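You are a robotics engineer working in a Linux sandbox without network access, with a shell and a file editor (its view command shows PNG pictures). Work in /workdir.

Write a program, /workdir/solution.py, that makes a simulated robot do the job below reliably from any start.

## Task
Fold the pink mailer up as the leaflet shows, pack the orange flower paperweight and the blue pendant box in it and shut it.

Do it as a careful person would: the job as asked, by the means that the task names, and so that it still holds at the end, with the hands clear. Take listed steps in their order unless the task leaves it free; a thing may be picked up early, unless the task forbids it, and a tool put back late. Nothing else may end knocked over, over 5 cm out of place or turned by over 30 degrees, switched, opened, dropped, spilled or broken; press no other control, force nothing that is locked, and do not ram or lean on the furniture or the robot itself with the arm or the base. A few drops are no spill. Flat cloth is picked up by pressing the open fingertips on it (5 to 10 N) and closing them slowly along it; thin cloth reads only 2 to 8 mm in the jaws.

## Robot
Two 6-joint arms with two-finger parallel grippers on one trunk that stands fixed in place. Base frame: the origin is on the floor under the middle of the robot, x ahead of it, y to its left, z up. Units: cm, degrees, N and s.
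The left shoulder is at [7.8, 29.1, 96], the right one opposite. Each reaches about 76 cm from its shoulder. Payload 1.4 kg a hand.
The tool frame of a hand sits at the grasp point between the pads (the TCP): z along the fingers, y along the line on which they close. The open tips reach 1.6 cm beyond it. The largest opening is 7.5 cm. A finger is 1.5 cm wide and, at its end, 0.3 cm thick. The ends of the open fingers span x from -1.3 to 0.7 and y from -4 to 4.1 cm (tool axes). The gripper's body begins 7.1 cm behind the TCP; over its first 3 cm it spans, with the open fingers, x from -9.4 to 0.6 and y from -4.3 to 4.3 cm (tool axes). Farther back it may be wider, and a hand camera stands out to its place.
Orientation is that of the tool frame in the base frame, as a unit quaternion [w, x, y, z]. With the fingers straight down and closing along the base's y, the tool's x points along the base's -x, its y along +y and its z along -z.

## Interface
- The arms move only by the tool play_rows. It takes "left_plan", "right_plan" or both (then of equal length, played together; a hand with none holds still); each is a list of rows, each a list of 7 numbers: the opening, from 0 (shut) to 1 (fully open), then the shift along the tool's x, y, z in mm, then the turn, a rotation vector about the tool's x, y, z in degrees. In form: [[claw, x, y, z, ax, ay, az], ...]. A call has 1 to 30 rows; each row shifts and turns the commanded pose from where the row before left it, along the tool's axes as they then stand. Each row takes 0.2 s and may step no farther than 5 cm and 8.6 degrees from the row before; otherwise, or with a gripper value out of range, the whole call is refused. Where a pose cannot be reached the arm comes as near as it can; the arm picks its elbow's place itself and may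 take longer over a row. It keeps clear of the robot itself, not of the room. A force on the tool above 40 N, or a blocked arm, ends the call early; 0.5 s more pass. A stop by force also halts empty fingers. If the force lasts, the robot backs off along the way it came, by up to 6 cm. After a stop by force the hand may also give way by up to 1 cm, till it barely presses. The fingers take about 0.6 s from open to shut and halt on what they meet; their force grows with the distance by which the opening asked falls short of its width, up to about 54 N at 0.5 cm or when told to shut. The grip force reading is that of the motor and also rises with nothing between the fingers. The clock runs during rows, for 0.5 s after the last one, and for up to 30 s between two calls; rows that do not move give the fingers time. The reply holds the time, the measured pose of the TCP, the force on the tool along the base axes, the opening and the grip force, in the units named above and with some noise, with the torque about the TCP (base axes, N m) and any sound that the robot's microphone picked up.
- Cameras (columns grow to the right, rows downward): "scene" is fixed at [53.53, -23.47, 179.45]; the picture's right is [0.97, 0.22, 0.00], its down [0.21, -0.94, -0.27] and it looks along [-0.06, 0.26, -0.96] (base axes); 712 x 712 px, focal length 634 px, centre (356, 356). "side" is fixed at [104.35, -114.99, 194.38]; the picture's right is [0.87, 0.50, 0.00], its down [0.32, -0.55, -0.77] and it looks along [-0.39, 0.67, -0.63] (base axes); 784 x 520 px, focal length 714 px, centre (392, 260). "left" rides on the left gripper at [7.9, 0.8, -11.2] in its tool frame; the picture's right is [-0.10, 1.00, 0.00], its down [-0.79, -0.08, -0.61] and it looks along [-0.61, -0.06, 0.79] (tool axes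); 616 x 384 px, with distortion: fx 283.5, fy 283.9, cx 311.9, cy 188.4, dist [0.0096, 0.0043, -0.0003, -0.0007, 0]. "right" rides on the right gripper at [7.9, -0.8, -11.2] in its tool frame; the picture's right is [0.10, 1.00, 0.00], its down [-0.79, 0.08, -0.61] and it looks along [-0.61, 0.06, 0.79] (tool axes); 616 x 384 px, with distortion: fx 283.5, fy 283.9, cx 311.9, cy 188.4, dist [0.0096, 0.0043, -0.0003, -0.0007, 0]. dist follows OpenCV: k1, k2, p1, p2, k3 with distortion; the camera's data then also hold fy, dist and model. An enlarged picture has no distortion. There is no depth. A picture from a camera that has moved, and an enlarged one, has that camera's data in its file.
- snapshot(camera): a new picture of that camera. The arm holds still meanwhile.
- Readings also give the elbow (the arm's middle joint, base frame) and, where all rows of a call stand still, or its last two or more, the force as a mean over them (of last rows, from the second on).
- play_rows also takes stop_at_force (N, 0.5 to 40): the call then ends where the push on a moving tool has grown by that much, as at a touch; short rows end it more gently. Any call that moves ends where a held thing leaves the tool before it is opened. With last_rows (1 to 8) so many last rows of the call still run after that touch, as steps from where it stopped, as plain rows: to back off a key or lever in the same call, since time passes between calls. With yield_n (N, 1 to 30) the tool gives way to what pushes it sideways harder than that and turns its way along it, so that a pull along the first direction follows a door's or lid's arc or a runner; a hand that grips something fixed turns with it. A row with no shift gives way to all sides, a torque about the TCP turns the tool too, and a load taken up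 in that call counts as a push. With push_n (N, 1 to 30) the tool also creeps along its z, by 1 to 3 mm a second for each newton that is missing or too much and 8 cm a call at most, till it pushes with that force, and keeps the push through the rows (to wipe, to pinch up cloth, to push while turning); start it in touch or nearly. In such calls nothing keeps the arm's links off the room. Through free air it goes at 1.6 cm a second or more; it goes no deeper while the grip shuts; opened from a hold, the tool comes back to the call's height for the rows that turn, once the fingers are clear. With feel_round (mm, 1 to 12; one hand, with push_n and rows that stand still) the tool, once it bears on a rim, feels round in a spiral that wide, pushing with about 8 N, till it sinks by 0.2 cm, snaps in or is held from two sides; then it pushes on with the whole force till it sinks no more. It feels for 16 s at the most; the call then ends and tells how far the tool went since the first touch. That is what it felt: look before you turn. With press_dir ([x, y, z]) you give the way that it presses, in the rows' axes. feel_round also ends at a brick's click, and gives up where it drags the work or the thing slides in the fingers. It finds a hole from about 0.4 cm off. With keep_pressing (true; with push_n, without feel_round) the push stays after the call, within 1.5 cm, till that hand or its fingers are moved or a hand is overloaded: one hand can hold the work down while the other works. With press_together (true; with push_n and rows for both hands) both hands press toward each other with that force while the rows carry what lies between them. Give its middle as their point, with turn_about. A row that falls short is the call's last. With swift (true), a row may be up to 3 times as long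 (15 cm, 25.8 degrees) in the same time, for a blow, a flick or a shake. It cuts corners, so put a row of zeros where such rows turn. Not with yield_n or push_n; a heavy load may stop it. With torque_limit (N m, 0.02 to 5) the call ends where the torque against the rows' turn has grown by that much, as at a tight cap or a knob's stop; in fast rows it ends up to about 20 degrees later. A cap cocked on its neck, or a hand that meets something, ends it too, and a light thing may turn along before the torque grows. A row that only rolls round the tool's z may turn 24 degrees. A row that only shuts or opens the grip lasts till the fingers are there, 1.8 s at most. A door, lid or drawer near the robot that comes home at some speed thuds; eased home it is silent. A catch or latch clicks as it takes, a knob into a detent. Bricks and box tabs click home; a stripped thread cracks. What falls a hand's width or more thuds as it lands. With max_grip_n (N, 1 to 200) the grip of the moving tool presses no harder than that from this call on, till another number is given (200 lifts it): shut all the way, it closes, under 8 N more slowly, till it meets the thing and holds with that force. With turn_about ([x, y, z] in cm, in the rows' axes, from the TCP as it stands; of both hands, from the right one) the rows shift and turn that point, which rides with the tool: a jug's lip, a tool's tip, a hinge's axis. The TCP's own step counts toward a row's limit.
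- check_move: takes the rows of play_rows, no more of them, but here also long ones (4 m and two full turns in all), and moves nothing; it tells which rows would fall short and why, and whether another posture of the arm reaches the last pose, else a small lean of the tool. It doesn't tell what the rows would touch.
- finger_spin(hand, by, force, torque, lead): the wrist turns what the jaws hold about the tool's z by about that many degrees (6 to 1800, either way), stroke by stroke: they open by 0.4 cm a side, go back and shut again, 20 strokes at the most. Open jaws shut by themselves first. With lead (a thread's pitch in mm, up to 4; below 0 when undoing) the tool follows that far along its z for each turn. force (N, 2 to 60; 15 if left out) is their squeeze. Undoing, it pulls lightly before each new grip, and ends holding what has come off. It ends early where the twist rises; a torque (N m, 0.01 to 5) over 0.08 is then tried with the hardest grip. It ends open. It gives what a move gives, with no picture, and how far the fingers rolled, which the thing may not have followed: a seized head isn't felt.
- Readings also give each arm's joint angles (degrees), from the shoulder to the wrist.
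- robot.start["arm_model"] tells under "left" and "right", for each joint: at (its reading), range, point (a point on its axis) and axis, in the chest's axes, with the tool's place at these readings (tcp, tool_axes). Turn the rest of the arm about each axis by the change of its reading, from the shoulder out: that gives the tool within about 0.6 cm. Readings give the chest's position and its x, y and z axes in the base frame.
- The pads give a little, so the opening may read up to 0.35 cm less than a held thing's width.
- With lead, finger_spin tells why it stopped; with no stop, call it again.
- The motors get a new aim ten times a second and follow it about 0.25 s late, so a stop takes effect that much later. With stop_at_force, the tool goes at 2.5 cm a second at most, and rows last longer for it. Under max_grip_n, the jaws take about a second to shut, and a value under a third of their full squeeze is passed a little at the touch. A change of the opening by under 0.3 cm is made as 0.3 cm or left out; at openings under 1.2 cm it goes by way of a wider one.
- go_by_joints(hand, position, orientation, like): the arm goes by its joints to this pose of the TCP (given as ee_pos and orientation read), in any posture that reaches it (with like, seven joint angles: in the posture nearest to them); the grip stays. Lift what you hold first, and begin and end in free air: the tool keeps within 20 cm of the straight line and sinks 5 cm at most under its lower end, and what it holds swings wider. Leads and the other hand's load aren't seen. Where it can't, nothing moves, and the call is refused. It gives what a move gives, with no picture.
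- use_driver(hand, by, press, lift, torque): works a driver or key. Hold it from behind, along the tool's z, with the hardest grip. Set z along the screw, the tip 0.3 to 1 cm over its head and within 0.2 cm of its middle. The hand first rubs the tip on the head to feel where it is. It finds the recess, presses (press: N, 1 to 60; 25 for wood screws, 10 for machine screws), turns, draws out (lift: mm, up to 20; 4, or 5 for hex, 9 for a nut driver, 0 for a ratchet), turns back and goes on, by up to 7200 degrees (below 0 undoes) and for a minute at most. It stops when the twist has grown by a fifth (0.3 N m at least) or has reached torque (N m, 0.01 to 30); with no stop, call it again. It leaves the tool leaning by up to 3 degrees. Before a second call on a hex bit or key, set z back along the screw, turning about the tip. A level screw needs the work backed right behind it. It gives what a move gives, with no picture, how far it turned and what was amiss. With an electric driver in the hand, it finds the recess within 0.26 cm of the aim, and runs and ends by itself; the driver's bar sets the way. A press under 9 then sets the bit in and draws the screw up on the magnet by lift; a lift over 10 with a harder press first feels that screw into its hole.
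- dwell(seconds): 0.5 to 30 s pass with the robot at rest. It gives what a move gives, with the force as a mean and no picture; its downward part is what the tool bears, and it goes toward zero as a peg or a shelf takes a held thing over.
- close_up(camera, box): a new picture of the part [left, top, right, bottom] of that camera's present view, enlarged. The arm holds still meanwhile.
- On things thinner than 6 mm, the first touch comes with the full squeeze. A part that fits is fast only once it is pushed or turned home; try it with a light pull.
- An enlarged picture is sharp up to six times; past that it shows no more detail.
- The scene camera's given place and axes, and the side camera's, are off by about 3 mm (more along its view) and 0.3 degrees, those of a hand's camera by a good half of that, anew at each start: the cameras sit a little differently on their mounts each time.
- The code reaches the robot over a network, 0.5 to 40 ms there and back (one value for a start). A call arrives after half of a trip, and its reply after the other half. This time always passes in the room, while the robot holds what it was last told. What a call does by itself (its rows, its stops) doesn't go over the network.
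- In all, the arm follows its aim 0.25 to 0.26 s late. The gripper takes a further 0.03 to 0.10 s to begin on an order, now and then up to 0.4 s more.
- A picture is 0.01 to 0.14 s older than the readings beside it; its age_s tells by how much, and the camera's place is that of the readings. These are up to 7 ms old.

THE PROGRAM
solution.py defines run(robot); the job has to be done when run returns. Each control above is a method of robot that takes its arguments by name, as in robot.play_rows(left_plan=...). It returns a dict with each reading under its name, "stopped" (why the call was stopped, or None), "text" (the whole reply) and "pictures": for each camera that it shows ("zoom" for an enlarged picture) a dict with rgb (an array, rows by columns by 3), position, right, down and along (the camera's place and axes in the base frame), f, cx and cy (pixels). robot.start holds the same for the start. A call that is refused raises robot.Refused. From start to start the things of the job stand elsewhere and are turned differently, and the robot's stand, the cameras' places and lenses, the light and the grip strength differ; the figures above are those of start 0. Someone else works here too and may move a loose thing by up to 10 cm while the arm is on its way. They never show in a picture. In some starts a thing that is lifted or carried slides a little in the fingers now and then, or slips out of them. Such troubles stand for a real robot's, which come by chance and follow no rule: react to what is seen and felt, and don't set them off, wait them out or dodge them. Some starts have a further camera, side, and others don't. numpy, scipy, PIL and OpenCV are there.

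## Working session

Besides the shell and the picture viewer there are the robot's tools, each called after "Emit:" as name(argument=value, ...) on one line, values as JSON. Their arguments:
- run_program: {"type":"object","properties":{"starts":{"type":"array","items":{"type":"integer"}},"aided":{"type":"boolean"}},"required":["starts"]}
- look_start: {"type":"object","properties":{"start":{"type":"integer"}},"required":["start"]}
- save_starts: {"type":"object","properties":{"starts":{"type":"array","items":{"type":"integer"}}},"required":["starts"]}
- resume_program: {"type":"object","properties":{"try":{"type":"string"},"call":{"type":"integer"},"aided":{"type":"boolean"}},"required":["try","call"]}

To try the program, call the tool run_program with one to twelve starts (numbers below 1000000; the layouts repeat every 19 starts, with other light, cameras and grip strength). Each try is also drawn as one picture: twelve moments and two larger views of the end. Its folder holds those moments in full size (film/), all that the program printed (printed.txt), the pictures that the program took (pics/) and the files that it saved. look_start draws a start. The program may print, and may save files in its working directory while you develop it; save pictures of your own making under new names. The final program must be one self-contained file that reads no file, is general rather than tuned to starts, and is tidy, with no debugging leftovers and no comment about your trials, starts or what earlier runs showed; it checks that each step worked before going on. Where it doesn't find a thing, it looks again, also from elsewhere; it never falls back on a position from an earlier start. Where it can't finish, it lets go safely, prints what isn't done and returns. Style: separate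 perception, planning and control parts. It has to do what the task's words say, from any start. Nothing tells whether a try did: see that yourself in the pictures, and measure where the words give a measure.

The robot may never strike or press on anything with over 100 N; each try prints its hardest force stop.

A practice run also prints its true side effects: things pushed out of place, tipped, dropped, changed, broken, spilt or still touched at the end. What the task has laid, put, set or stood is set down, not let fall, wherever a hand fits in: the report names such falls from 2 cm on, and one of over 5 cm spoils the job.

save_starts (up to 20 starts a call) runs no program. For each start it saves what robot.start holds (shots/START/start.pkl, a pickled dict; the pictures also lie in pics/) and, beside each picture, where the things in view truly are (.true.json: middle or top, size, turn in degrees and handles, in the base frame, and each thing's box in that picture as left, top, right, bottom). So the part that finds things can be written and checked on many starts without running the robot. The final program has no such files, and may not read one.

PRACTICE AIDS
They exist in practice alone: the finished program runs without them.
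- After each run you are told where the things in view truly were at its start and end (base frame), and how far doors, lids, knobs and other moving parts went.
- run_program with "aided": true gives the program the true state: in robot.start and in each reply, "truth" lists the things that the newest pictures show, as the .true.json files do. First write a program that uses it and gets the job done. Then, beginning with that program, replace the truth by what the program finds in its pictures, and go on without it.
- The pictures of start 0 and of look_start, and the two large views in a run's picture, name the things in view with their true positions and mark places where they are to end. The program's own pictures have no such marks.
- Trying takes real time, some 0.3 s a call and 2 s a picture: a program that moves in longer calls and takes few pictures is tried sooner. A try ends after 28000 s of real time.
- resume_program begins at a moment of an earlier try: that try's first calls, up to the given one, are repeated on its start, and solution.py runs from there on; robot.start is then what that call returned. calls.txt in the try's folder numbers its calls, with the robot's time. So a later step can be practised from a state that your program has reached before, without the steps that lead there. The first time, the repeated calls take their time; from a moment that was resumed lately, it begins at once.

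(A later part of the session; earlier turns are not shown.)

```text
   find_place [ 25.86  17.53 -78.64] cpu 151.3
  move to [ 25.86  17.53 -78.64]
Trying to fold up the back wall: the arms can't get at it
LOOK [ 27.13  17.56 -83.51] FW=93 BW=-2 L=1 TF=1 RFE=-40 RBE=16 RIW=-2 RLW=-1 LFE=-40 LBE=-2 LLW=3 agree 0.96 cpu 3.3
TRUE [ 27.4  17.7 -83. ] FW=93 RFE=-40 RBE=17 LFE=-40 | err [-0.27 -0.14 -0.51] 
MARK 224  stage 3 t 0 real 3028
STEP fold up the back wall call 224
   find_place [ 25.86  17.53 -78.64] cpu 144.8
  move to [ 25.86  17.53 -78.64]
   find_place [ 25.86  17.53 -78.64] cpu 136.6
  move to [ 25.86  17.53 -78.64]
Trying to fold up the back wall: the arms can't get at it
LOOK [ 27.13  17.57 -83.51] FW=93 BW=-2 L=1 TF=1 RFE=-40 RBE=15 RIW=-2 RLW=-1 LFE=-40 LBE=-2 LLW=3 agree 0.95 cpu 2.9
TRUE [ 27.4  17.7 -83. ] FW=93 RFE=-40 RBE=17 LFE=-40 | err [-0.27 -0.13 -0.51] 
MARK 228  stage 3 t 0 real 3336
STUCK failed to fold up the back wall

start 130: the program ran to its end; ended at 1546 s after 785 calls; force stops 0; side effects: none; picture: runs/108_start130/film.png
truly, at the start (base frame, cm): pink mailer middle [27.0, 10.5, 74.1], turned -46.0 degrees; orange flower paperweight middle [55.2, -23.0, 76.2], turned -17.0 degrees; pink mailer inside top [27.3, 10.7, 74.3], turned -46.0 degrees; blue pendant box middle [58.3, -13.0, 76.1], turned -12.0 degrees; pink mailer back wall middle [32.6, 15.9, 74.1], turned to -0.0 degrees (shut 90.0, open 0.0); pink mailer lid middle [38.1, 21.2, 74.1], turned to -0.0 degrees (shut 90.0, open 0.0); pink mailer left back ear middle [25.0, 23.5, 74.1], turned to 0.0 degrees (shut 90.0, open 0.0); pink mailer right back ear middle [40.0, 8.1, 74.1], turned to 0.0 degrees (shut 90.0, open 0.0); pink mailer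 left outer wall middle [19.0, 18.7, 74.1], turned to -0.0 degrees (shut 90.0, open 0.0); pink mailer right outer wall middle [35.0, 2.2, 74.1], turned to -0.0 degrees (shut 90.0, open 0.0); pink mailer front wall middle [21.4, 5.0, 74.1], turned to 0.0 degrees (shut 90.0, open 0.0); pink mailer left lid wing middle [31.4, 28.2, 74.1], turned to 0.0 degrees (shut 90.0, open 0.0); pink mailer right lid wing middle [44.8, 14.4, 74.1], turned to 0.0 degrees (shut 90.0, open 0.0); pink mailer left wall top middle [16.9, 20.8, 74.1], turned to -0.0 degrees (shut 90.0, open 0.0); pink mailer right wall top middle [37.1, 0.1, 74.1], turned to -0.0 degrees (shut 90.0, open 0.0); pink mailer left front ear middle [14.0, 12.8, 74.1], turned to -0.0 degrees (shut 90.0, open 0.0)
truly, at the end (base frame, cm): pink mailer middle [44.9, 10.5, 74.1], turned -82.0 degrees; orange flower paperweight middle [46.4, 7.0, 75.4], turned 43.0 degrees; pink mailer inside top [45.3, 10.6, 74.3], turned -82.0 degrees; blue pendant box middle [44.9, 13.5, 75.3], turned -82.0 degrees; pink mailer left wall top middle [43.8, 19.0, 79.5], turned to 81.9 degrees (shut 90.0, open 0.0); pink mailer left front ear middle [40.9, 18.6, 76.7], turned to 89.4 degrees (shut 90.0, open 0.0); pink mailer left outer wall middle [43.8, 19.3, 76.8], turned to 89.5 degrees (shut 90.0, open 0.0); pink mailer left lid wing middle [44.0, 18.2, 77.3], turned to 88.8 degrees (shut 90.0, open 0.0); pink mailer left inner wall middle [43.9, 18.6, 77.0], turned to 97.3 degrees (shut 90.0, open 0.0); pink mailer left back ear middle [46.7, 19.4, 76.6], turned to 89.5 degrees (shut 90.0, open 0.0); pink mailer lid middle [45.0, 10.6, 79.2], turned to 91.3 degrees (shut 90.0, open 0.0); pink mailer front wall middle [39.8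, 9.9, 76.8], turned to 89.3 degrees (shut 90.0, open 0.0); pink mailer tuck flap middle [40.1, 9.9, 76.7], turned to 88.3 degrees (shut 90.0, open 0.0); pink mailer back wall middle [50.0, 11.2, 76.8], turned to 91.1 degrees (shut 90.0, open 0.0); pink mailer right wall top middle [46.0, 2.1, 79.5], turned to 80.0 degrees (shut 90.0, open 0.0); purple gift board middle [57.0, -17.3, 74.5], turned -17.0 degrees
truly, parts that move: pink mailer back wall turns from 90 (shut) to 0 (open) degrees: -0 at the start, -0.3 to 91.5 on the way, 91.1 at the end; pink mailer lid turns from 90 (shut) to 0 (open) degrees: -0 at the start, -8.9 to 91.5 on the way, 91.3 at the end; pink mailer left back ear turns from 90 (shut) to 0 (open) degrees: 0 at the start, 0 to 151.4 on the way, 89.5 at the end; pink mailer right back ear turns from 90 (shut) to 0 (open) degrees: 0 at the start, 0 to 149.2 on the way, 89.4 at the end; pink mailer left outer wall turns from 90 (shut) to 0 (open) degrees: -0 at the start, -1 to 90.5 on the way, 89.5 at the end; pink mailer right outer wall turns from 90 (shut) to 0 (open) degrees: -0 at the start, -0.1 to 90.6 on the way, 89.6 at the end; pink mailer front wall turns from 90 (shut) to 0 (open) degrees: 0 at the start, 0 to 155.8 on the way, 89.3 at the end; pink mailer left lid wing turns from 90 (shut) to 0 (open) degrees: 0 at the start, 0 to 150.6 on the way, 88.8 at the end
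  , -5.07,  3.3 ])]) cpu 2.1
   in_place [-0.01  0.02  0.17] 0.88 79
LOOK [ 43.83  12.14 -80.34] FW=91 BW=91 L=-2 RFE=85 RBE=90 ROW=90 RWT=80 RIW=100 RLW=90 LFE=92 LBE=91 LOW=90 LWT=80 LIW=100 LLW=89 agree 0.94 cpu 1.9
TRUE [ 44.8  11.9 -81. ] FW=91 BW=90 RFE=90 RBE=89 ROW=90 RWT=80 RIW=99 RLW=90 LFE=89 LBE=89 LOW=90 LWT=82 LIW=97 LLW=88 | err [-0.97  0.24  0.66] RFE=-5
MARK 684  stage 8 t 0 real 2201
  plan left 13
   in_place [0.01 0.01 0.01] 0.93 110
LOOK [ 43.83  12.06 -81.4 ] FW=91 BW=91 TF=57 RFE=96 RBE=90 ROW=91 RWT=80 RIW=100 RLW=91 LFE=92 LBE=91 LOW=90 LWT=80 LIW=100 LLW=87 agree 0.96 cpu 6.1
TRUE [ 44.8  11.8 -82. ] FW=91 BW=90 L=1 TF=56 RFE=90 RBE=89 ROW=90 RWT=80 RIW=99 RLW=90 LFE=89 LBE=89 LOW=90 LWT=82 LIW=97 LLW=86 | err [-0.97  0.26  0.6 ] RFE=7
MARK 706  stage 8 t 0 real 2330
STEP fold in the tuck flap call 706
  plan left 2
   in_place [0.   0.01 0.08] 0.96 282
TEXT 722 ['stopped in row 2 (left hand): the held thing left the tool; the commanded pose is now the measured one']
LOOK [ 43.99  11.7  -82.08] FW=91 BW=91 TF=84 RFE=96 RBE=90 ROW=91 RWT=80 RIW=100 RLW=91 LFE=92 LBE=91 LOW=90 LWT=80 LIW=100 LLW=87 agree 0.94 cpu 5.6
TRUE [ 45.   11.4 -82. ] FW=91 BW=90 TF=82 RFE=90 RBE=89 ROW=90 RWT=80 RIW=99 RLW=90 LFE=89 LBE=89 LOW=90 LWT=82 LIW=97 LLW=86 | err [-1.01  0.3  -0.08] RFE=7
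MARK 731  stage 8 t 0 real 2397
STEP tip the lid call 731
  plan left 9
   in_place [0.01 0.   0.18] 0.95 219
TEXT 748 ['stopped in row 28 (left hand): the held thing left the tool; the commanded pose is now the measured one']
TEXT 749 ['stopped in row 2 (left hand): the held thing left the tool; the commanded pose is now the measured one']
LOOK [ 43.71  10.78 -83.13] FW=91 BW=92 L=30 TF=85 RFE=92 RBE=90 ROW=91 RWT=80 RIW=100 RLW=90 LFE=92 LBE=91 LOW=90 LWT=80 LIW=100 LLW=88 agree 0.96 cpu 11.1
TRUE [ 44.7  10.5 -83. ] FW=91 BW=91 L=31 TF=82 RFE=90 RBE=89 ROW=90 RWT=80 RIW=99 RLW=90 LFE=89 LBE=90 LOW=90 LWT=82 LIW=97 LLW=88 | err [-0.99  0.28 -0.13] 
MARK 758  stage 8 t 0 real 2488
STEP shut the lid call 758
  plan left 0
   in_place [-0.01  0.02  0.1 ] 0.92 67
LOOK [ 43.95  10.88 -82.1 ] FW=90 BW=92 L=90 TF=83 RFE=92 RBE=90 ROW=90 RWT=80 RIW=100 RLW=72 LFE=92 LBE=91 LOW=90 LWT=80 LIW=100 LLW=66 agree 0.92 cpu 13.7
TRUE [ 44.9  10.5 -82. ] FW=89 BW=91 L=91 TF=88 RFE=89 RBE=89 ROW=90 RWT=80 RIW=99 RLW=90 LFE=89 LBE=90 LOW=90 LWT=82 LIW=97 LLW=89 | err [-0.95  0.38 -0.1 ] TF=-5 RLW=-17 LLW=-22
MARK 785  stage 8 t 0 real 2592
```

```bash
cd /workdir; ls; ls runs | grep '^108'; wc -l src/*; df -h . | tail -1
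```

```text
b1.sh
b2.sh
b3.sh
b4.sh
bak
pics
py
runs
shots
solution.py
src
start0
tools
108_start114
108_start118
108_start120
108_start122
108_start124
108_start125
108_start126
108_start127
108_start128
108_start129
108_start130
108_start98
   203 src/a_geom.py
   122 src/b_eyes.py
    96 src/b_model.py
   300 src/b_sight.py
   111 src/b_things.py
   259 src/c_plan.py
   216 src/d_ctrl.py
    15 src/dev1.py
    44 src/dev2.py
    55 src/dev3.py
    98 src/dev4.py
    30 src/e1.py
    23 src/e10.py
     9 src/e11.py
    20 src/e12.py
     9 src/e13.py
    27 src/e14.py
    20 src/e15.py
    10 src/e16.py
    14 src/e17.py
    10 src/e18.py
     8 src/e19.py
    25 src/e2.py
    11 src/e20.py
    11 src/e21.py
     7 src/e22.py
     9 src/e23.py
     7 src/e24.py
     5 src/e25.py
     6 src/e26.py
     4 src/e27.py
     9 src/e28.py
     4 src/e29.py
    18 src/e3.py
    22 src/e30.py
    10 src/e31.py
    28 src/e32.py
    32 src/e33.py
    39 src/e34.py
    46 src/e35.py
    44 src/e36.py
    25 src/e4.py
     7 src/e40.py
     6 src/e41.py
    10 src/e42.py
     4 src/e43.py
     4 src/e44.py
    24 src/e5.py
    16 src/e6.py
     8 src/e7.py
    26 src/e8.py
     6 src/e9.py
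   204 src/e_move.py
   134 src/e_order.py
   474 src/e_steps.py
   108 src/extra1.py
   385 src/f_skills.py
   299 src/g_job.py
    26 src/kin0.py
    46 src/lib0.py
   117 src/lib1.py
   385 src/old_e_steps_paddle.txt
   505 src/x_lab.py
  4855 total
/dev/vda        252G  3.5G   78G   5% /
```

```bash
cd /workdir; grep -v '^ *$' runs/108_start128/printed.txt | cut -c1-230 | tail -75
```

```text
TRUE [ 38.3  10.6 -36. ] FW=90 BW=82 L=-1 RFE=90 RBE=90 ROW=90 RWT=77 RIW=102 LFE=89 LBE=91 LIW=20 | err [-0.68 -0.33  0.19] RBE=-4 RWT=14 RIW=-4
MARK 705  stage 5 t 0 real 2349
STEP roll in the left side call 705
   find_place [ 39  14 -82] cpu 1.0
  move to [ 39  14 -82]
   plan_move (array([ 39.,  14., -82.]), 'left', np.float64(0.1), [array([ 3.  , -5.13,  3.3 ])]) cpu 2.9
   in_place [-0.02 -0.01 -0.01] 0.87 200
LOOK [ 38.63  13.67 -82.51] FW=91 BW=82 L=-2 TF=1 RFE=92 RBE=86 ROW=90 RWT=90 RIW=98 RLW=-1 LFE=91 LBE=93 LWT=2 LIW=21 agree 0.93 cpu 1.2
TRUE [ 39.3  13.9 -82. ] FW=90 BW=82 RFE=90 RBE=90 ROW=90 RWT=77 RIW=102 LFE=89 LBE=91 LIW=20 | err [-0.67 -0.23 -0.51] RBE=-4 RWT=14 RIW=-4
MARK 718  stage 5 t 0 real 2382
  plan left 30
   in_place [-0.    0.    0.04] 0.93 193
TEXT 773 ['heard: click']
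LOOK [ 38.53  13.65 -82.45] FW=91 BW=87 L=-1 RFE=92 RBE=86 ROW=90 RWT=90 RIW=98 RLW=-1 LFE=91 LBE=93 LOW=90 LWT=80 LIW=100 agree 0.96 cpu 5.2
TRUE [ 39.2  13.9 -82. ] FW=90 BW=86 RFE=90 RBE=89 ROW=90 RWT=76 RIW=103 LFE=89 LBE=89 LOW=90 LWT=79 LIW=100 | err [-0.67 -0.25 -0.45] RBE=-3 RWT=14 RIW=-5 LBE=3
MARK 784  stage 5 t 0 real 2565
STAGE pack the paperweight and the pendant box
  plan left 7
LOOK [ 38.6   13.54 -82.49] FW=91 BW=87 L=-1 RFE=92 RBE=86 ROW=90 RWT=90 RIW=98 RLW=-1 LFE=91 LBE=92 LOW=90 LWT=80 LIW=100 agree 0.96 cpu 1.3
TRUE [ 39.3  13.8 -82. ] FW=90 BW=87 RFE=90 RBE=89 ROW=90 RWT=76 RIW=103 LFE=89 LBE=89 LOW=90 LWT=79 LIW=100 | err [-0.7  -0.26 -0.49] RBE=-3 RWT=14 RIW=-5 LBE=3
MARK 807  stage 6 t 0 real 2600
  plan right 27
LOOK [ 38.6   13.39 -82.  ] FW=91 BW=87 L=-1 RFE=92 RBE=86 ROW=90 RWT=90 RIW=98 RLW=-1 LFE=91 LBE=92 LOW=90 LWT=80 LIW=100 agree 0.96 cpu 1.2
TRUE [ 39.3  13.7 -82. ] FW=90 BW=87 RFE=90 RBE=89 ROW=90 RWT=76 RIW=103 LFE=89 LBE=89 LOW=90 LWT=79 LIW=100 | err [-0.7  -0.31 -0.  ] RBE=-3 RWT=14 RIW=-5
MARK 830  stage 6 t 0 real 2633
STAGE fold in the lid's wings
STEP bend the left lid wing call 838
  plan left 14
   in_place [-0.01  0.01  0.04] 0.96 193
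LOOK [ 38.31  13.38 -81.76] FW=92 BW=88 L=-2 RFE=92 RBE=86 ROW=90 RWT=90 RIW=98 RLW=-1 LFE=91 LBE=92 LOW=90 LWT=80 LIW=100 LLW=63 agree 0.93 cpu 1.5
TRUE [ 39.   13.7 -82. ] FW=91 BW=87 L=-1 RFE=90 RBE=89 ROW=90 RWT=76 RIW=103 LFE=90 LBE=89 LOW=90 LWT=79 LIW=100 LLW=63 | err [-0.69 -0.32  0.24] RBE=-3 RWT=14 RIW=-5
MARK 862  stage 7 t 0 real 2737
STEP fold in the left lid wing call 862
  plan left 3
   in_place [-0.    0.01  0.05] 0.93 194
LOOK [ 38.    13.37 -82.23] FW=92 BW=89 L=-3 RFE=92 RBE=86 ROW=90 RWT=90 RIW=98 RLW=-1 LFE=91 LBE=92 LOW=90 LWT=80 LIW=100 LLW=90 agree 0.94 cpu 1.5
TRUE [ 38.7  13.7 -82. ] FW=91 BW=88 L=-1 RFE=90 RBE=89 ROW=90 RWT=76 RIW=103 LFE=90 LBE=89 LOW=90 LWT=79 LIW=100 LLW=90 | err [-0.7  -0.33 -0.23] RBE=-3 RWT=14 RIW=-5
MARK 883  stage 7 t 0 real 2832
STEP bend the right lid wing call 883
  plan right 19
   in_place [-0.    0.01  0.02] 0.93 196
LOOK [ 37.86  13.35 -82.95] FW=92 BW=89 L=-3 TF=1 RFE=92 RBE=86 ROW=90 RWT=90 RIW=98 RLW=64 LFE=91 LBE=92 LOW=90 LWT=80 LIW=100 LLW=90 agree 0.93 cpu 1.4
TRUE [ 38.5  13.6 -83. ] FW=91 BW=88 L=-1 RFE=90 RBE=90 ROW=90 RWT=76 RIW=103 RLW=63 LFE=90 LBE=89 LOW=90 LWT=79 LIW=100 LLW=90 | err [-0.64 -0.25  0.05] RBE=-3 RWT=14 RIW=-5
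MARK 906  stage 7 t 0 real 2933
STEP fold in the right lid wing call 906
  plan right 15
   in_place [-0.    0.01  0.06] 0.93 187
LOOK [ 37.69  13.38 -83.31] FW=92 BW=90 L=-3 TF=2 RFE=92 RBE=86 ROW=90 RWT=90 RIW=98 RLW=92 LFE=91 LBE=92 LOW=90 LWT=80 LIW=100 LLW=89 agree 0.93 cpu 1.4
TRUE [ 38.3  13.7 -83. ] FW=91 BW=89 RFE=90 RBE=90 ROW=90 RWT=76 RIW=103 RLW=92 LFE=90 LBE=89 LOW=90 LWT=79 LIW=100 LLW=90 | err [-0.61 -0.32 -0.31] RBE=-3 RWT=14 RIW=-5
MARK 931  stage 7 t 0 real 3020
STAGE tuck the lid in
STEP bend the tuck flap call 931
  plan right 19
   in_place [-0.01  0.01  0.08] 0.93 190
LOOK [ 37.52  13.48 -82.82] FW=93 BW=89 TF=57 RFE=92 RBE=86 ROW=90 RWT=90 RIW=98 RLW=92 LFE=91 LBE=92 LOW=90 LWT=80 LIW=100 LLW=89 agree 0.94 cpu 2.1
TRUE [ 38.2  13.8 -83. ] FW=91 BW=88 TF=56 RFE=90 RBE=89 ROW=90 RWT=76 RIW=103 RLW=92 LFE=90 LBE=89 LOW=90 LWT=79 LIW=100 LLW=89 | err [-0.68 -0.32  0.18] RBE=-3 RWT=14 RIW=-5
MARK 955  stage 8 t 0 real 3120
STEP fold in the tuck flap call 955
  plan left 0
   in_place [-0.01  0.01  0.05] 0.93 198
LOOK [ 37.45  13.34 -82.98] FW=92 BW=90 TF=83 RFE=92 RBE=86 ROW=90 RWT=90 RIW=98 RLW=92 LFE=91 LBE=92 LOW=90 LWT=80 LIW=100 LLW=89 agree 0.93 cpu 1.9
TRUE [ 38.1  13.6 -83. ] FW=91 BW=89 L=1 TF=81 RFE=90 RBE=89 ROW=90 RWT=76 RIW=103 RLW=92 LFE=90 LBE=89 LOW=90 LWT=79 LIW=100 LLW=89 | err [-0.65 -0.26  0.02] RBE=-3 RWT=14 RIW=-5
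MARK 976  stage 8 t 0 real 3164
STEP tip the lid call 976
  plan left 10
   in_place [-0.    0.   -0.01] 0.94 192
LOOK [ 37.04  13.03 -82.85] FW=92 BW=90 L=30 TF=82 RFE=92 RBE=86 ROW=90 RWT=90 RIW=98 RLW=92 LFE=91 LBE=92 LOW=90 LWT=80 LIW=100 LLW=90 agree 0.92 cpu 4.9
TRUE [ 37.7  13.3 -83. ] FW=91 BW=90 L=30 TF=81 RFE=90 RBE=90 ROW=90 RWT=76 RIW=103 RLW=91 LFE=90 LBE=90 LOW=90 LWT=79 LIW=100 LLW=89 | err [-0.66 -0.27  0.15] RBE=-3 RWT=14 RIW=-5
MARK 998  stage 8 t 0 real 3221
STEP shut the lid call 998
  plan left 0
   in_place [-0.01  0.    0.04] 0.92 194
LOOK [ 36.96  12.92 -82.21] FW=92 BW=90 L=89 TF=112 RFE=92 RBE=86 ROW=90 RWT=90 RIW=98 RLW=71 LFE=91 LBE=92 LOW=90 LWT=80 LIW=100 LLW=59 agree 0.77 cpu 4.9
TRUE [ 37.6  13.2 -82. ] FW=90 BW=90 L=87 TF=92 RFE=90 RBE=90 ROW=90 RWT=76 RIW=103 RLW=91 LFE=90 LBE=90 LOW=90 LWT=79 LIW=100 LLW=89 | err [-0.64 -0.28 -0.21] TF=19 RBE=-3 RWT=14 RIW=-5 RLW=-20 LLW=-31
MARK 1027  stage 8 t 0 real 3284
```

```bash
cd /workdir; cat src/g_job.py src/e_order.py
```

```text
# ============================================================================ the job

SWINGS = (-25, 30)  # outward and inward


class Job:
    """Looks, chooses the next step, has it done, and looks again."""

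    def __init__(self, robot):
        self.hands = Hands(robot)
        self.eyes, self.scene = self.hands.eyes, None
        self.board, self.items, self.packed = None, {}, False

    @property
    def mailer(self):
        return self.scene.mailer

    def stages(self):
        return [
            ("find the things", self.get_ready),
            ("free the blank", self.free_blank),
            ("fold up the front wall", lambda: self.work_through(front_wall_step)),
            ("fold up the back wall", lambda: self.work_through(back_wall_step)),
            ("fold in the ears", lambda: self.work_through(ear_step)),
            ("roll in the sides", lambda: self.work_through(lambda folds, tries: side_step(folds, tries, self.hands.locked))),
            ("pack the paperweight and the pendant box", self.pack),
            ("fold in the lid's wings", lambda: self.work_through(wing_step)),
            ("tuck the lid in", lambda: self.work_through(lid_step)),
        ]

    # ---------------------------------------------------------------- looking

    def level(self, point):
        """The height of what would carry an item at a place."""
        on_board = self.board and self.board.block().distance(np.r_[point[:2], TABLE]) < 0.3
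        return TABLE + (BOARD_HEIGHT if on_board else CARD if self.in_tray(point) else 0)

    def in_tray(self, point):
        return (np.abs((point - self.mailer.origin) @ self.mailer.axes)[:2] < [WALL_U, HALF_DEPTH]).all()

    def spot(self, view, name):
        rim = np.array([self.mailer.at(u, v, 5.3) for u, v in product((-7.7, 7.7), (-4.9, 4.9))])
        return find_item(view, name, self.level, rim)

    def note_item(self, item):
        if item and (not self.scene.table or self.scene.table.distance(item.foot) < 0):
            self.items[item.name] = item
            self.scene.things[item.name] = item.block()
            return item
        return None

    def note_loose_things(self, view):
        """Takes in whatever a view from above shows of the leaflet, the board and the items."""
        leaflet, known = find_leaflet(view, self.mailer), self.scene.things.get("leaflet")
        if leaflet and known and np.linalg.norm(leaflet.centre - known.centre) < 15:
            self.scene.things["leaflet"] = leaflet
        self.board = find_board(view, self.board)
        if self.board:
            self.scene.things["board"] = self.board.block()
        for name in SEATS:
            self.note_item(self.spot(view, name))

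    def note_furniture(self, view):
        if leaflet := find_leaflet(view, self.mailer) or self.scene.things.get("leaflet"):
            corner, axes = find_table(view, leaflet, self.mailer.origin)
            self.scene.things.update(leaflet=leaflet, wall=Block((-TABLE_WIDTH - 30, -10, 0), (-TABLE_WIDTH, 80, 120), corner, axes))
            self.scene.table = Block((-TABLE_WIDTH, 0, -99), (0, 60, 99), corner, axes)

    def swing_arms(self, angle):
        """Swings the resting arms about their shoulders, those that have room for it."""
        posture = REST + [angle, 0, 0, 0, 0, 0]
        for hand in SIDE:
            room = self.scene.clearance(arm_balls(hand, posture, FULL_GAP), other=self.hands.arms[OTHER[hand]].balls())
            if angle == 0 or room > 2 and (self.scene.table or angle > 0):
                with suppress(Stuck):
                    self.hands.travel(self.scene, hand, Pose(*forward(hand, posture), FULL_GAP))

    def views_from_above(self):
        """Views of the whole table, with the arms at rest and then swung either way."""
        for angle in (0, *SWINGS):
            self.swing_arms(angle)
            yield self.eyes.view("scene")

    def views_from_aside(self):
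        """Views from the resting hands, tilted up to see the back of the table, and set right by the mailer in them."""
        for hand, tilt in product(("right", "left"), (-22, -8)):
            self.hands.rest(self.scene)
            tip, R = forward(hand, REST)
            with suppress(Stuck):
                self.hands.travel(self.scene, hand, Pose(tip, R @ turn(Y, tilt), FULL_GAP))
            yield aimed(self.eyes.view(hand), self.mailer, 3, (5, 4, 3, 2, 1))

    def views_of(self, points):
        """Ever more views of some places, and then of the whole table."""
        for point in points:
            yield self.eyes.view("scene", point, 16)
            for hand in SIDE:
                plan = plan_viewpoint(self.scene, hand, point, 30)
                if plan.cost < FAIR:
                    with suppress(Stuck):
                        self.hands.travel(self.scene, hand, plan.poses[0])
                    view = self.eyes.view(hand)
                    self.hands.rest(self.scene)
                    yield view
        yield from self.views_from_above()

    def locate(self, name, near=None):
        """Looks for an item, near a place, on the board and in the mailer, till it is seen."""
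        points = [near, self.board and self.board.foot, self.mailer.origin]
        for view in self.views_of(point for point in points if point is not None):
            if self.note_item(self.spot(view, name)):
                self.hands.rest(self.scene)
                return self.items[name]
        self.hands.rest(self.scene)
        raise Stuck(f"the {name} isn't to be seen")

    def survey(self):
        """Finds everything from above, or else from aside."""
        for view in self.views_from_above():
            self.scene.mailer = fit_place(view, search_mailer(view, self.mailer, range(-180, 180, 4)))
            self.note_furniture(view)
            self.note_loose_things(view)
            if self.scene.table and self.board and len(self.items) == len(SEATS) and agreement(view, self.mailer, 0.5)[0] > 0.4:
                return
        if not self.scene.table:
            leaflet = next(filter(None, (find_leaflet(aside, self.mailer) for aside in self.views_from_aside())), None)
            if not leaflet:
                raise Stuck("the table and the leaflet aren't to be seen")
            self.scene.things["leaflet"] = leaflet
            self.note_furniture(view)

    def calibrate(self):
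        """Looks at the flat blank with each hand's camera in several postures, and learns where the hands truly are."""
        for _ in range(3):
            self.hands.rest(self.scene)
            self.scene.mailer = self.find_mailer(self.eyes.view_of(self.mailer))[0]
            shots = [("scene", self.eyes.as_given("scene", self.mailer.at(0, 6), 27))]
            for hand in SIDE:
                for pose in plan_tour(self.scene, hand):
                    with suppress(Stuck):
                        self.hands.travel(self.scene, hand, pose)
                        self.hands.wait(0.5)
                        shots.append((hand, self.eyes.as_given(hand)))
                self.hands.rest(self.scene)
            if self.eyes.in_place(self.mailer) and np.median(self.eyes.calibrate(self.mailer, shots)) > 0.6:
                self.scene.misreadings = {hand: arm.misreading for hand, arm in self.hands.arms.items()}
                return
        raise Stuck("the hands' cameras don't agree on where the mailer lies")

    def get_ready(self):
        self.scene = Scene(Mailer((40, 0), -90), {})
        self.survey()
        self.calibrate()
        for name in SEATS.keys() - self.items.keys():
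            with suppress(Stuck):
                self.locate(name)
        self.look()

    def find_mailer(self, view, other_folds=()):
        """The mailer, folded as thought or else in another way, as a view from above shows it; and that view, or a new one if it has moved."""
        shapes = [self.mailer, self.mailer.folded(dict(other_folds))][:1 + bool(other_folds)]
        likeness = lambda pair: agreement(pair[1], pair[0])[0]
        best = max(((fit_place(view, shape), view) for shape in shapes), key=likeness)
        if likeness(best) > 0.6:
            return best
        whole = self.eyes.view("scene")
        found = [fit_place(whole, search_mailer(whole, shape, range(-100, 101, 4), 17)) for shape in shapes]
        views = [self.eyes.view_of(mailer) for mailer in found]
        return max(best, *((fit_place(again, mailer), again) for mailer, again in zip(found, views)), key=likeness)

    def look(self, doubtful=()):
        """Takes the arms out of the way and sees how the mailer lies and is folded, and where the items are.

        doubtful gives the panels that have been worked on, with the folds that they have if not those thought.
        """
        self.hands.rest(self.scene)
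        mailer, above = self.find_mailer(self.eyes.view_of(self.mailer), doubtful)
        others = [self.eyes.view_of(mailer, hand) for hand in SIDE]
        for angle in SWINGS:
            if any(all(is_covered(view, mailer, panel) for view in (above, *others[2:])) for panel in doubtful):
                self.swing_arms(angle)
                others.append(self.eyes.view_of(mailer))
        self.hands.rest(self.scene)
        self.scene.mailer = fit_mailer(above, others, mailer, doubtful)
        for side in self.hands.locked:  # its inner folds are better known than they are seen
            if self.mailer.folds[side + " outer wall"] > 80:
                self.scene.mailer = self.mailer.folded(dict(zip(side_flap(side)[1:], ROLLED[1:])))
        if not self.packed:
            self.note_loose_things(self.eyes.view("scene"))

    # ---------------------------------------------------------------- folding

    def free_blank(self):
        """Slides the blank from under the leaflet's stand, if that rests on it."""
        for _ in range(4):
            if self.scene.things["leaflet"].distance(rim_points(self.mailer, slice(None))[0] + 0.5 * Z).min() > 0.3:
                return
            self.attempt(Step("pull the blank from under the leaflet", plan_pull_out, "pull_out", {}, None))

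    def move_mailer(self, goal):
        """Takes the mailer toward a place, leg by leg, as long as that gets it nearer."""
        setbacks = 0
        while (left := stride(self.mailer.place, goal)) > 2 and setbacks < 3:
            plan = plan_move(self.scene, goal)
            if plan.cost > RISKY:
                return
            (self.hands.drag if plan.hold_poses else self.hands.shift)(self.scene, plan)
            self.scene.mailer = self.mailer.put(plan.end)
            self.look()
            setbacks += stride(self.mailer.place, goal) > left - 1

    def make_room(self, planner, favourite, elsewhere=False):
        """A plan for a step, for which the mailer is first moved if it has to be, or if the step keeps failing where it is."""
        plan = planner(self.scene)
        for again in (False, True):
            if favourite is not None and (plan.cost > (FAIR if again else EASY) or elsewhere and not again):
                self.move_mailer(find_place(self.scene, planner, favourite, elsewhere and not again))
                plan = planner(self.scene)
        if plan.cost > RISKY:
            raise Stuck("the arms can't get at it")
        return plan

    def attempt(self, step, elsewhere=False):
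        try:
            plan = self.make_room(step.planner, step.place, elsewhere)
            getattr(self.hands, step.skill)(self.scene, plan)
        except Stuck as trouble:
            print(f"Trying to {step.name}: {trouble}")
            self.hands.release(self.scene)
            self.look(step.folds)
        else:
            before = {panel: self.mailer.folds[panel] for panel in step.folds}
            self.scene.mailer = self.mailer.folded(step.folds)
            self.look(before)

    def work_through(self, next_step):
        """Takes steps, each chosen by the folds as they are seen, till none is left."""
        tries = Counter()
        while step := next_step(self.mailer.folds, tries):
            if tries[step.name] == 6:
                raise Stuck(f"failed to {step.name}")
            self.hands.failures = tries[step.name]
            self.attempt(step, tries[step.name] in (2, 4))
            tries[step.name] += 1

    # ---------------------------------------------------------------- packing

    def is_packed(self, item):
        return all(self.in_tray(corner) for corner in item.corners())

    def next_carry(self, loose):
        """The plan that brings an item into the tray, or first to a place from which that is easier."""
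        def planner(scene):
            plan = cheapest(plan_packing(scene, item) for item in loose)
            return plan if plan.cost < EASY else cheapest([plan, plan_parking(scene, plan.item)])

        return self.make_room(planner, TRAY_PLACE)

    def pack(self):
        """Carries the items into the tray till both are seen lying in it."""
        places = {name: self.items[name].foot if name in self.items else None for name in SEATS}
        self.hands.failures = 0
        for _ in range(12):
            items = [self.locate(name, place) for name, place in places.items()]
            places = {item.name: item.foot for item in items}
            loose = [item for item in items if not self.is_packed(item)]
            if not loose:
                self.packed = True
                for name in SEATS:
                    del self.scene.things[name]
                return
            try:
                plan = self.next_carry(loose)
                self.hands.carry(self.scene, plan, self.spot)
                places[plan.item.name] = plan.foot
                del self.scene.things[plan.item.name]
                self.hands.failures = 0
            except Stuck as trouble:
                print(f"Trying to pack: {trouble}")
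                self.hands.failures += 1
                self.hands.release(self.scene)
            self.look()
        raise Stuck("failed to pack " + " and ".join(item.name for item in loose))


def run(robot):
    job = Job(robot)
    stages = job.stages()
    for done, (_, stage) in enumerate(stages):
        try:
            stage()
        except Stuck as trouble:
            job.hands.release(job.scene)
            job.hands.rest(job.scene)
            print(f"Stopped: {trouble}. Not done: " + "; ".join(name for name, _ in stages[done:]) + ".")
            return
    print("The mailer is folded, packed and shut.")


# ============================================================================ planning: what comes next, and where

FLAT_PLACE, TRAY_PLACE, LID_PLACE = (38, 12, -78), (43, 14, -82), (44, 12, -80)  # where the arms reach well
TIPPED = {LID: 34, TUCK: 84}
FRONT_EARS, BACK_EARS = ("left front ear", "right front ear"), ("left back ear", "right back ear")
SHUT = {LID: 91, TUCK: 88, **dict.fromkeys(WINGS, 90)}
SPLAYED = dict.fromkeys(FRONT_EARS, -40)  # by the side flaps, when the front wall is folded far over
RAISED, WELL_RAISED = 10, 21  # the folds from which a fingertip fits under a panel's edge, barely and with ease


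class Step:
    """One thing to do to the mailer: its planner, the skill that carries the plan out, and the folds that it should leave."""

    def __init__(self, name, planner, skill, folds, place):
        self.name, self.planner, self.skill, self.folds, self.place = name, planner, skill, folds, place


def find_place(scene, planner, favourite, elsewhere):
    """A free place for the mailer, near a favourite one, at which a step is easy; else the least hard one."""
    places = favourite + np.array([(x, y, yaw) for x in range(-14, 9, 2) for y in range(-36, 16, 3) for yaw in range(-48, 49, 8)])
    room = scene.room_for(places)
    rank = np.linalg.norm((places - favourite) * [1, 0.5, 0.35], axis=1) + beyond(-room, -4, 1.2) + np.where(room < 0.6, np.inf, 0)
    rank[stride(places, scene.mailer.place) < 5 * elsewhere] = np.inf
    best, least, chance = scene.mailer.place, np.inf, np.random.default_rng(0)
    for count in range(130):
        if least < (EASY + min(count, 10) if count < 50 else FAIR):
            break
        if count % 65 < 25 and np.isfinite(rank.min()):
            place = places[rank.argmin()]
            rank += 8 * np.exp(-(stride(places, place) / 4.5) ** 2)
            rank[(places == place).all(1)] = np.inf
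        else:
            nearby = best + chance.normal(0, [1.5, 2, 7], (40, 3))
            place = nearby[np.minimum(scene.room_for(nearby), 0.4).argmax()]
        cost = planner(scene.having(scene.mailer.put(place))).cost + 50 * max(-scene.room_for(place), 0)
        if cost < least:
            best, least = place, cost
    return best


def lift_step(panel, roll):
    return Step(f"raise the edge of the {panel}", lambda scene: plan_lift_edge(scene, panel, roll), "lift_edge", {panel: 16}, FLAT_PLACE)


def front_wall_step(folds, tries):
    name, lift = "fold up the front wall", lift_step(FRONT, 42)
    if folds[FRONT] < (WELL_RAISED if tries[lift.name] < min(2 + tries[name], 5) else RAISED):
        return lift
    if folds[FRONT] < 83:
        return Step(name, lambda scene: plan_front_wall(scene, 157 + 3 * min(tries[name], 2)), "sweep", {FRONT: 92, **SPLAYED}, FLAT_PLACE)
    return None


def plan_back_ear_lift(scene):
    """Raises the edge of that ear by which the back wall is easier to fold up."""
    plans = []
    for ear in BACK_EARS:
        plans.append(plan_lift_edge(scene, ear, 36))
        plans[-1].cost = max(plans[-1].cost, plan_back_wall(scene.having(scene.mailer.folded({ear: 16})), ear).cost)
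    return cheapest(plans)


def back_wall_step(folds, tries, enough=38):
    name, ears = "fold up the back wall", [ear for ear in BACK_EARS if folds[ear] < 55]
    if folds[BACK] > (enough if tries[name] < 3 else 28) or not ears:
        return None
    ear = max(ears, key=folds.get)
    if folds[ear] < RAISED and folds[BACK] < 14:
        return Step("raise the edge of a back ear", plan_back_ear_lift, "lift_edge", dict.fromkeys(BACK_EARS, 8), FLAT_PLACE)
    return Step(name, lambda scene: plan_back_wall(scene, ear), "turn_by_ear", {BACK: 44, ear: 27}, FLAT_PLACE)


def ear_step(folds, tries):
    for side in SIDE:
        if sum(folds[panel] for panel in side_flap(side)) < RAISED:
            return lift_step(side + " inner wall", 40)
    if tries["fold up the back wall"] < 2 and (step := back_wall_step(folds, tries, 30)):
        return step
    for ear in FRONT_EARS + BACK_EARS[::-1]:
        if folds[ear] < 76:
            name = "fold in the " + ear
            return Step(name, lambda scene: plan_ear(scene, ear, 152 + 4 * min(tries[name], 2)), "sweep", {ear: 89}, TRAY_PLACE)
    return None


def side_step(folds, tries, locked):
    for side in ("right", "left"):
        name, (outer, top, inner) = f"roll in the {side} side", side_flap(side)
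        if folds[outer] + folds[top] + folds[inner] < RAISED:
            return lift_step(inner, 40)
        if folds[outer] < 75 or side not in locked and (tries[name] < 2 or folds[top] + folds[inner] < 160):
            return Step(name, lambda scene: plan_side(scene, side), "fold_side", {BACK: 90, **dict(zip(side_flap(side), ROLLED))}, TRAY_PLACE)
    return None


def wing_step(folds, tries, enough=80):
    for wing in WINGS:
        name = "fold in the " + wing
        if folds[wing] < 45:
            return Step("bend the " + wing, lambda scene: plan_turn_wing(scene, wing, 108), "turn_flap", {wing: 62}, LID_PLACE)
        if folds[wing] < (enough if tries[name] < 3 else 70):
            return Step(name, lambda scene: plan_squeeze_wing(scene, wing), "squeeze_flap", {wing: 90}, LID_PLACE)
    return None


def plan_tip_lid(scene):
    """The mailer is hard to move once its lid is tipped, so its place has to do for shutting too."""
    plan = plan_squeeze_tuck_flap(scene, 62)
    plan.cost = max(plan.cost, plan_shut(scene.having(scene.mailer.folded(TIPPED))).cost)
    return plan


def tuck_flap_step(folds):
    wings = {wing: folds[wing] for wing in WINGS}
    if folds[TUCK] < 35:
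        return Step("bend the tuck flap", lambda scene: plan_turn_tuck_flap(scene, 104), "turn_flap", {TUCK: 55, **wings}, LID_PLACE)
    if folds[TUCK] < 66:
        return Step("fold in the tuck flap", plan_squeeze_tuck_flap, "squeeze_flap", {TUCK: 78, **wings}, LID_PLACE)
    return Step("tip the lid", plan_tip_lid, "squeeze_flap", {**TIPPED, **wings}, LID_PLACE)


def lid_step(folds, tries):
    if folds[LID] < 20:
        return wing_step(folds, tries, 78) or tuck_flap_step(folds)
    if folds[LID] < 60 and folds[TUCK] < 70 and tries["tip the lid again"] <= tries["shut the lid"]:
        return Step("tip the lid again", plan_tip_lid, "squeeze_flap", {**TIPPED, LID: max(folds[LID], TIPPED[LID])}, None)
    if folds[LID] < 83:
        return Step("shut the lid", plan_shut, "shut_lid", SHUT, None)
    for flap in (TUCK, *WINGS):
        if folds[flap] < (60 if flap == TUCK else 35):
            raise Stuck(f"the {flap} sticks out")
    return Step("press the lid home", plan_shut, "shut_lid", SHUT, None) if folds[LID] < 88.5 else None
```

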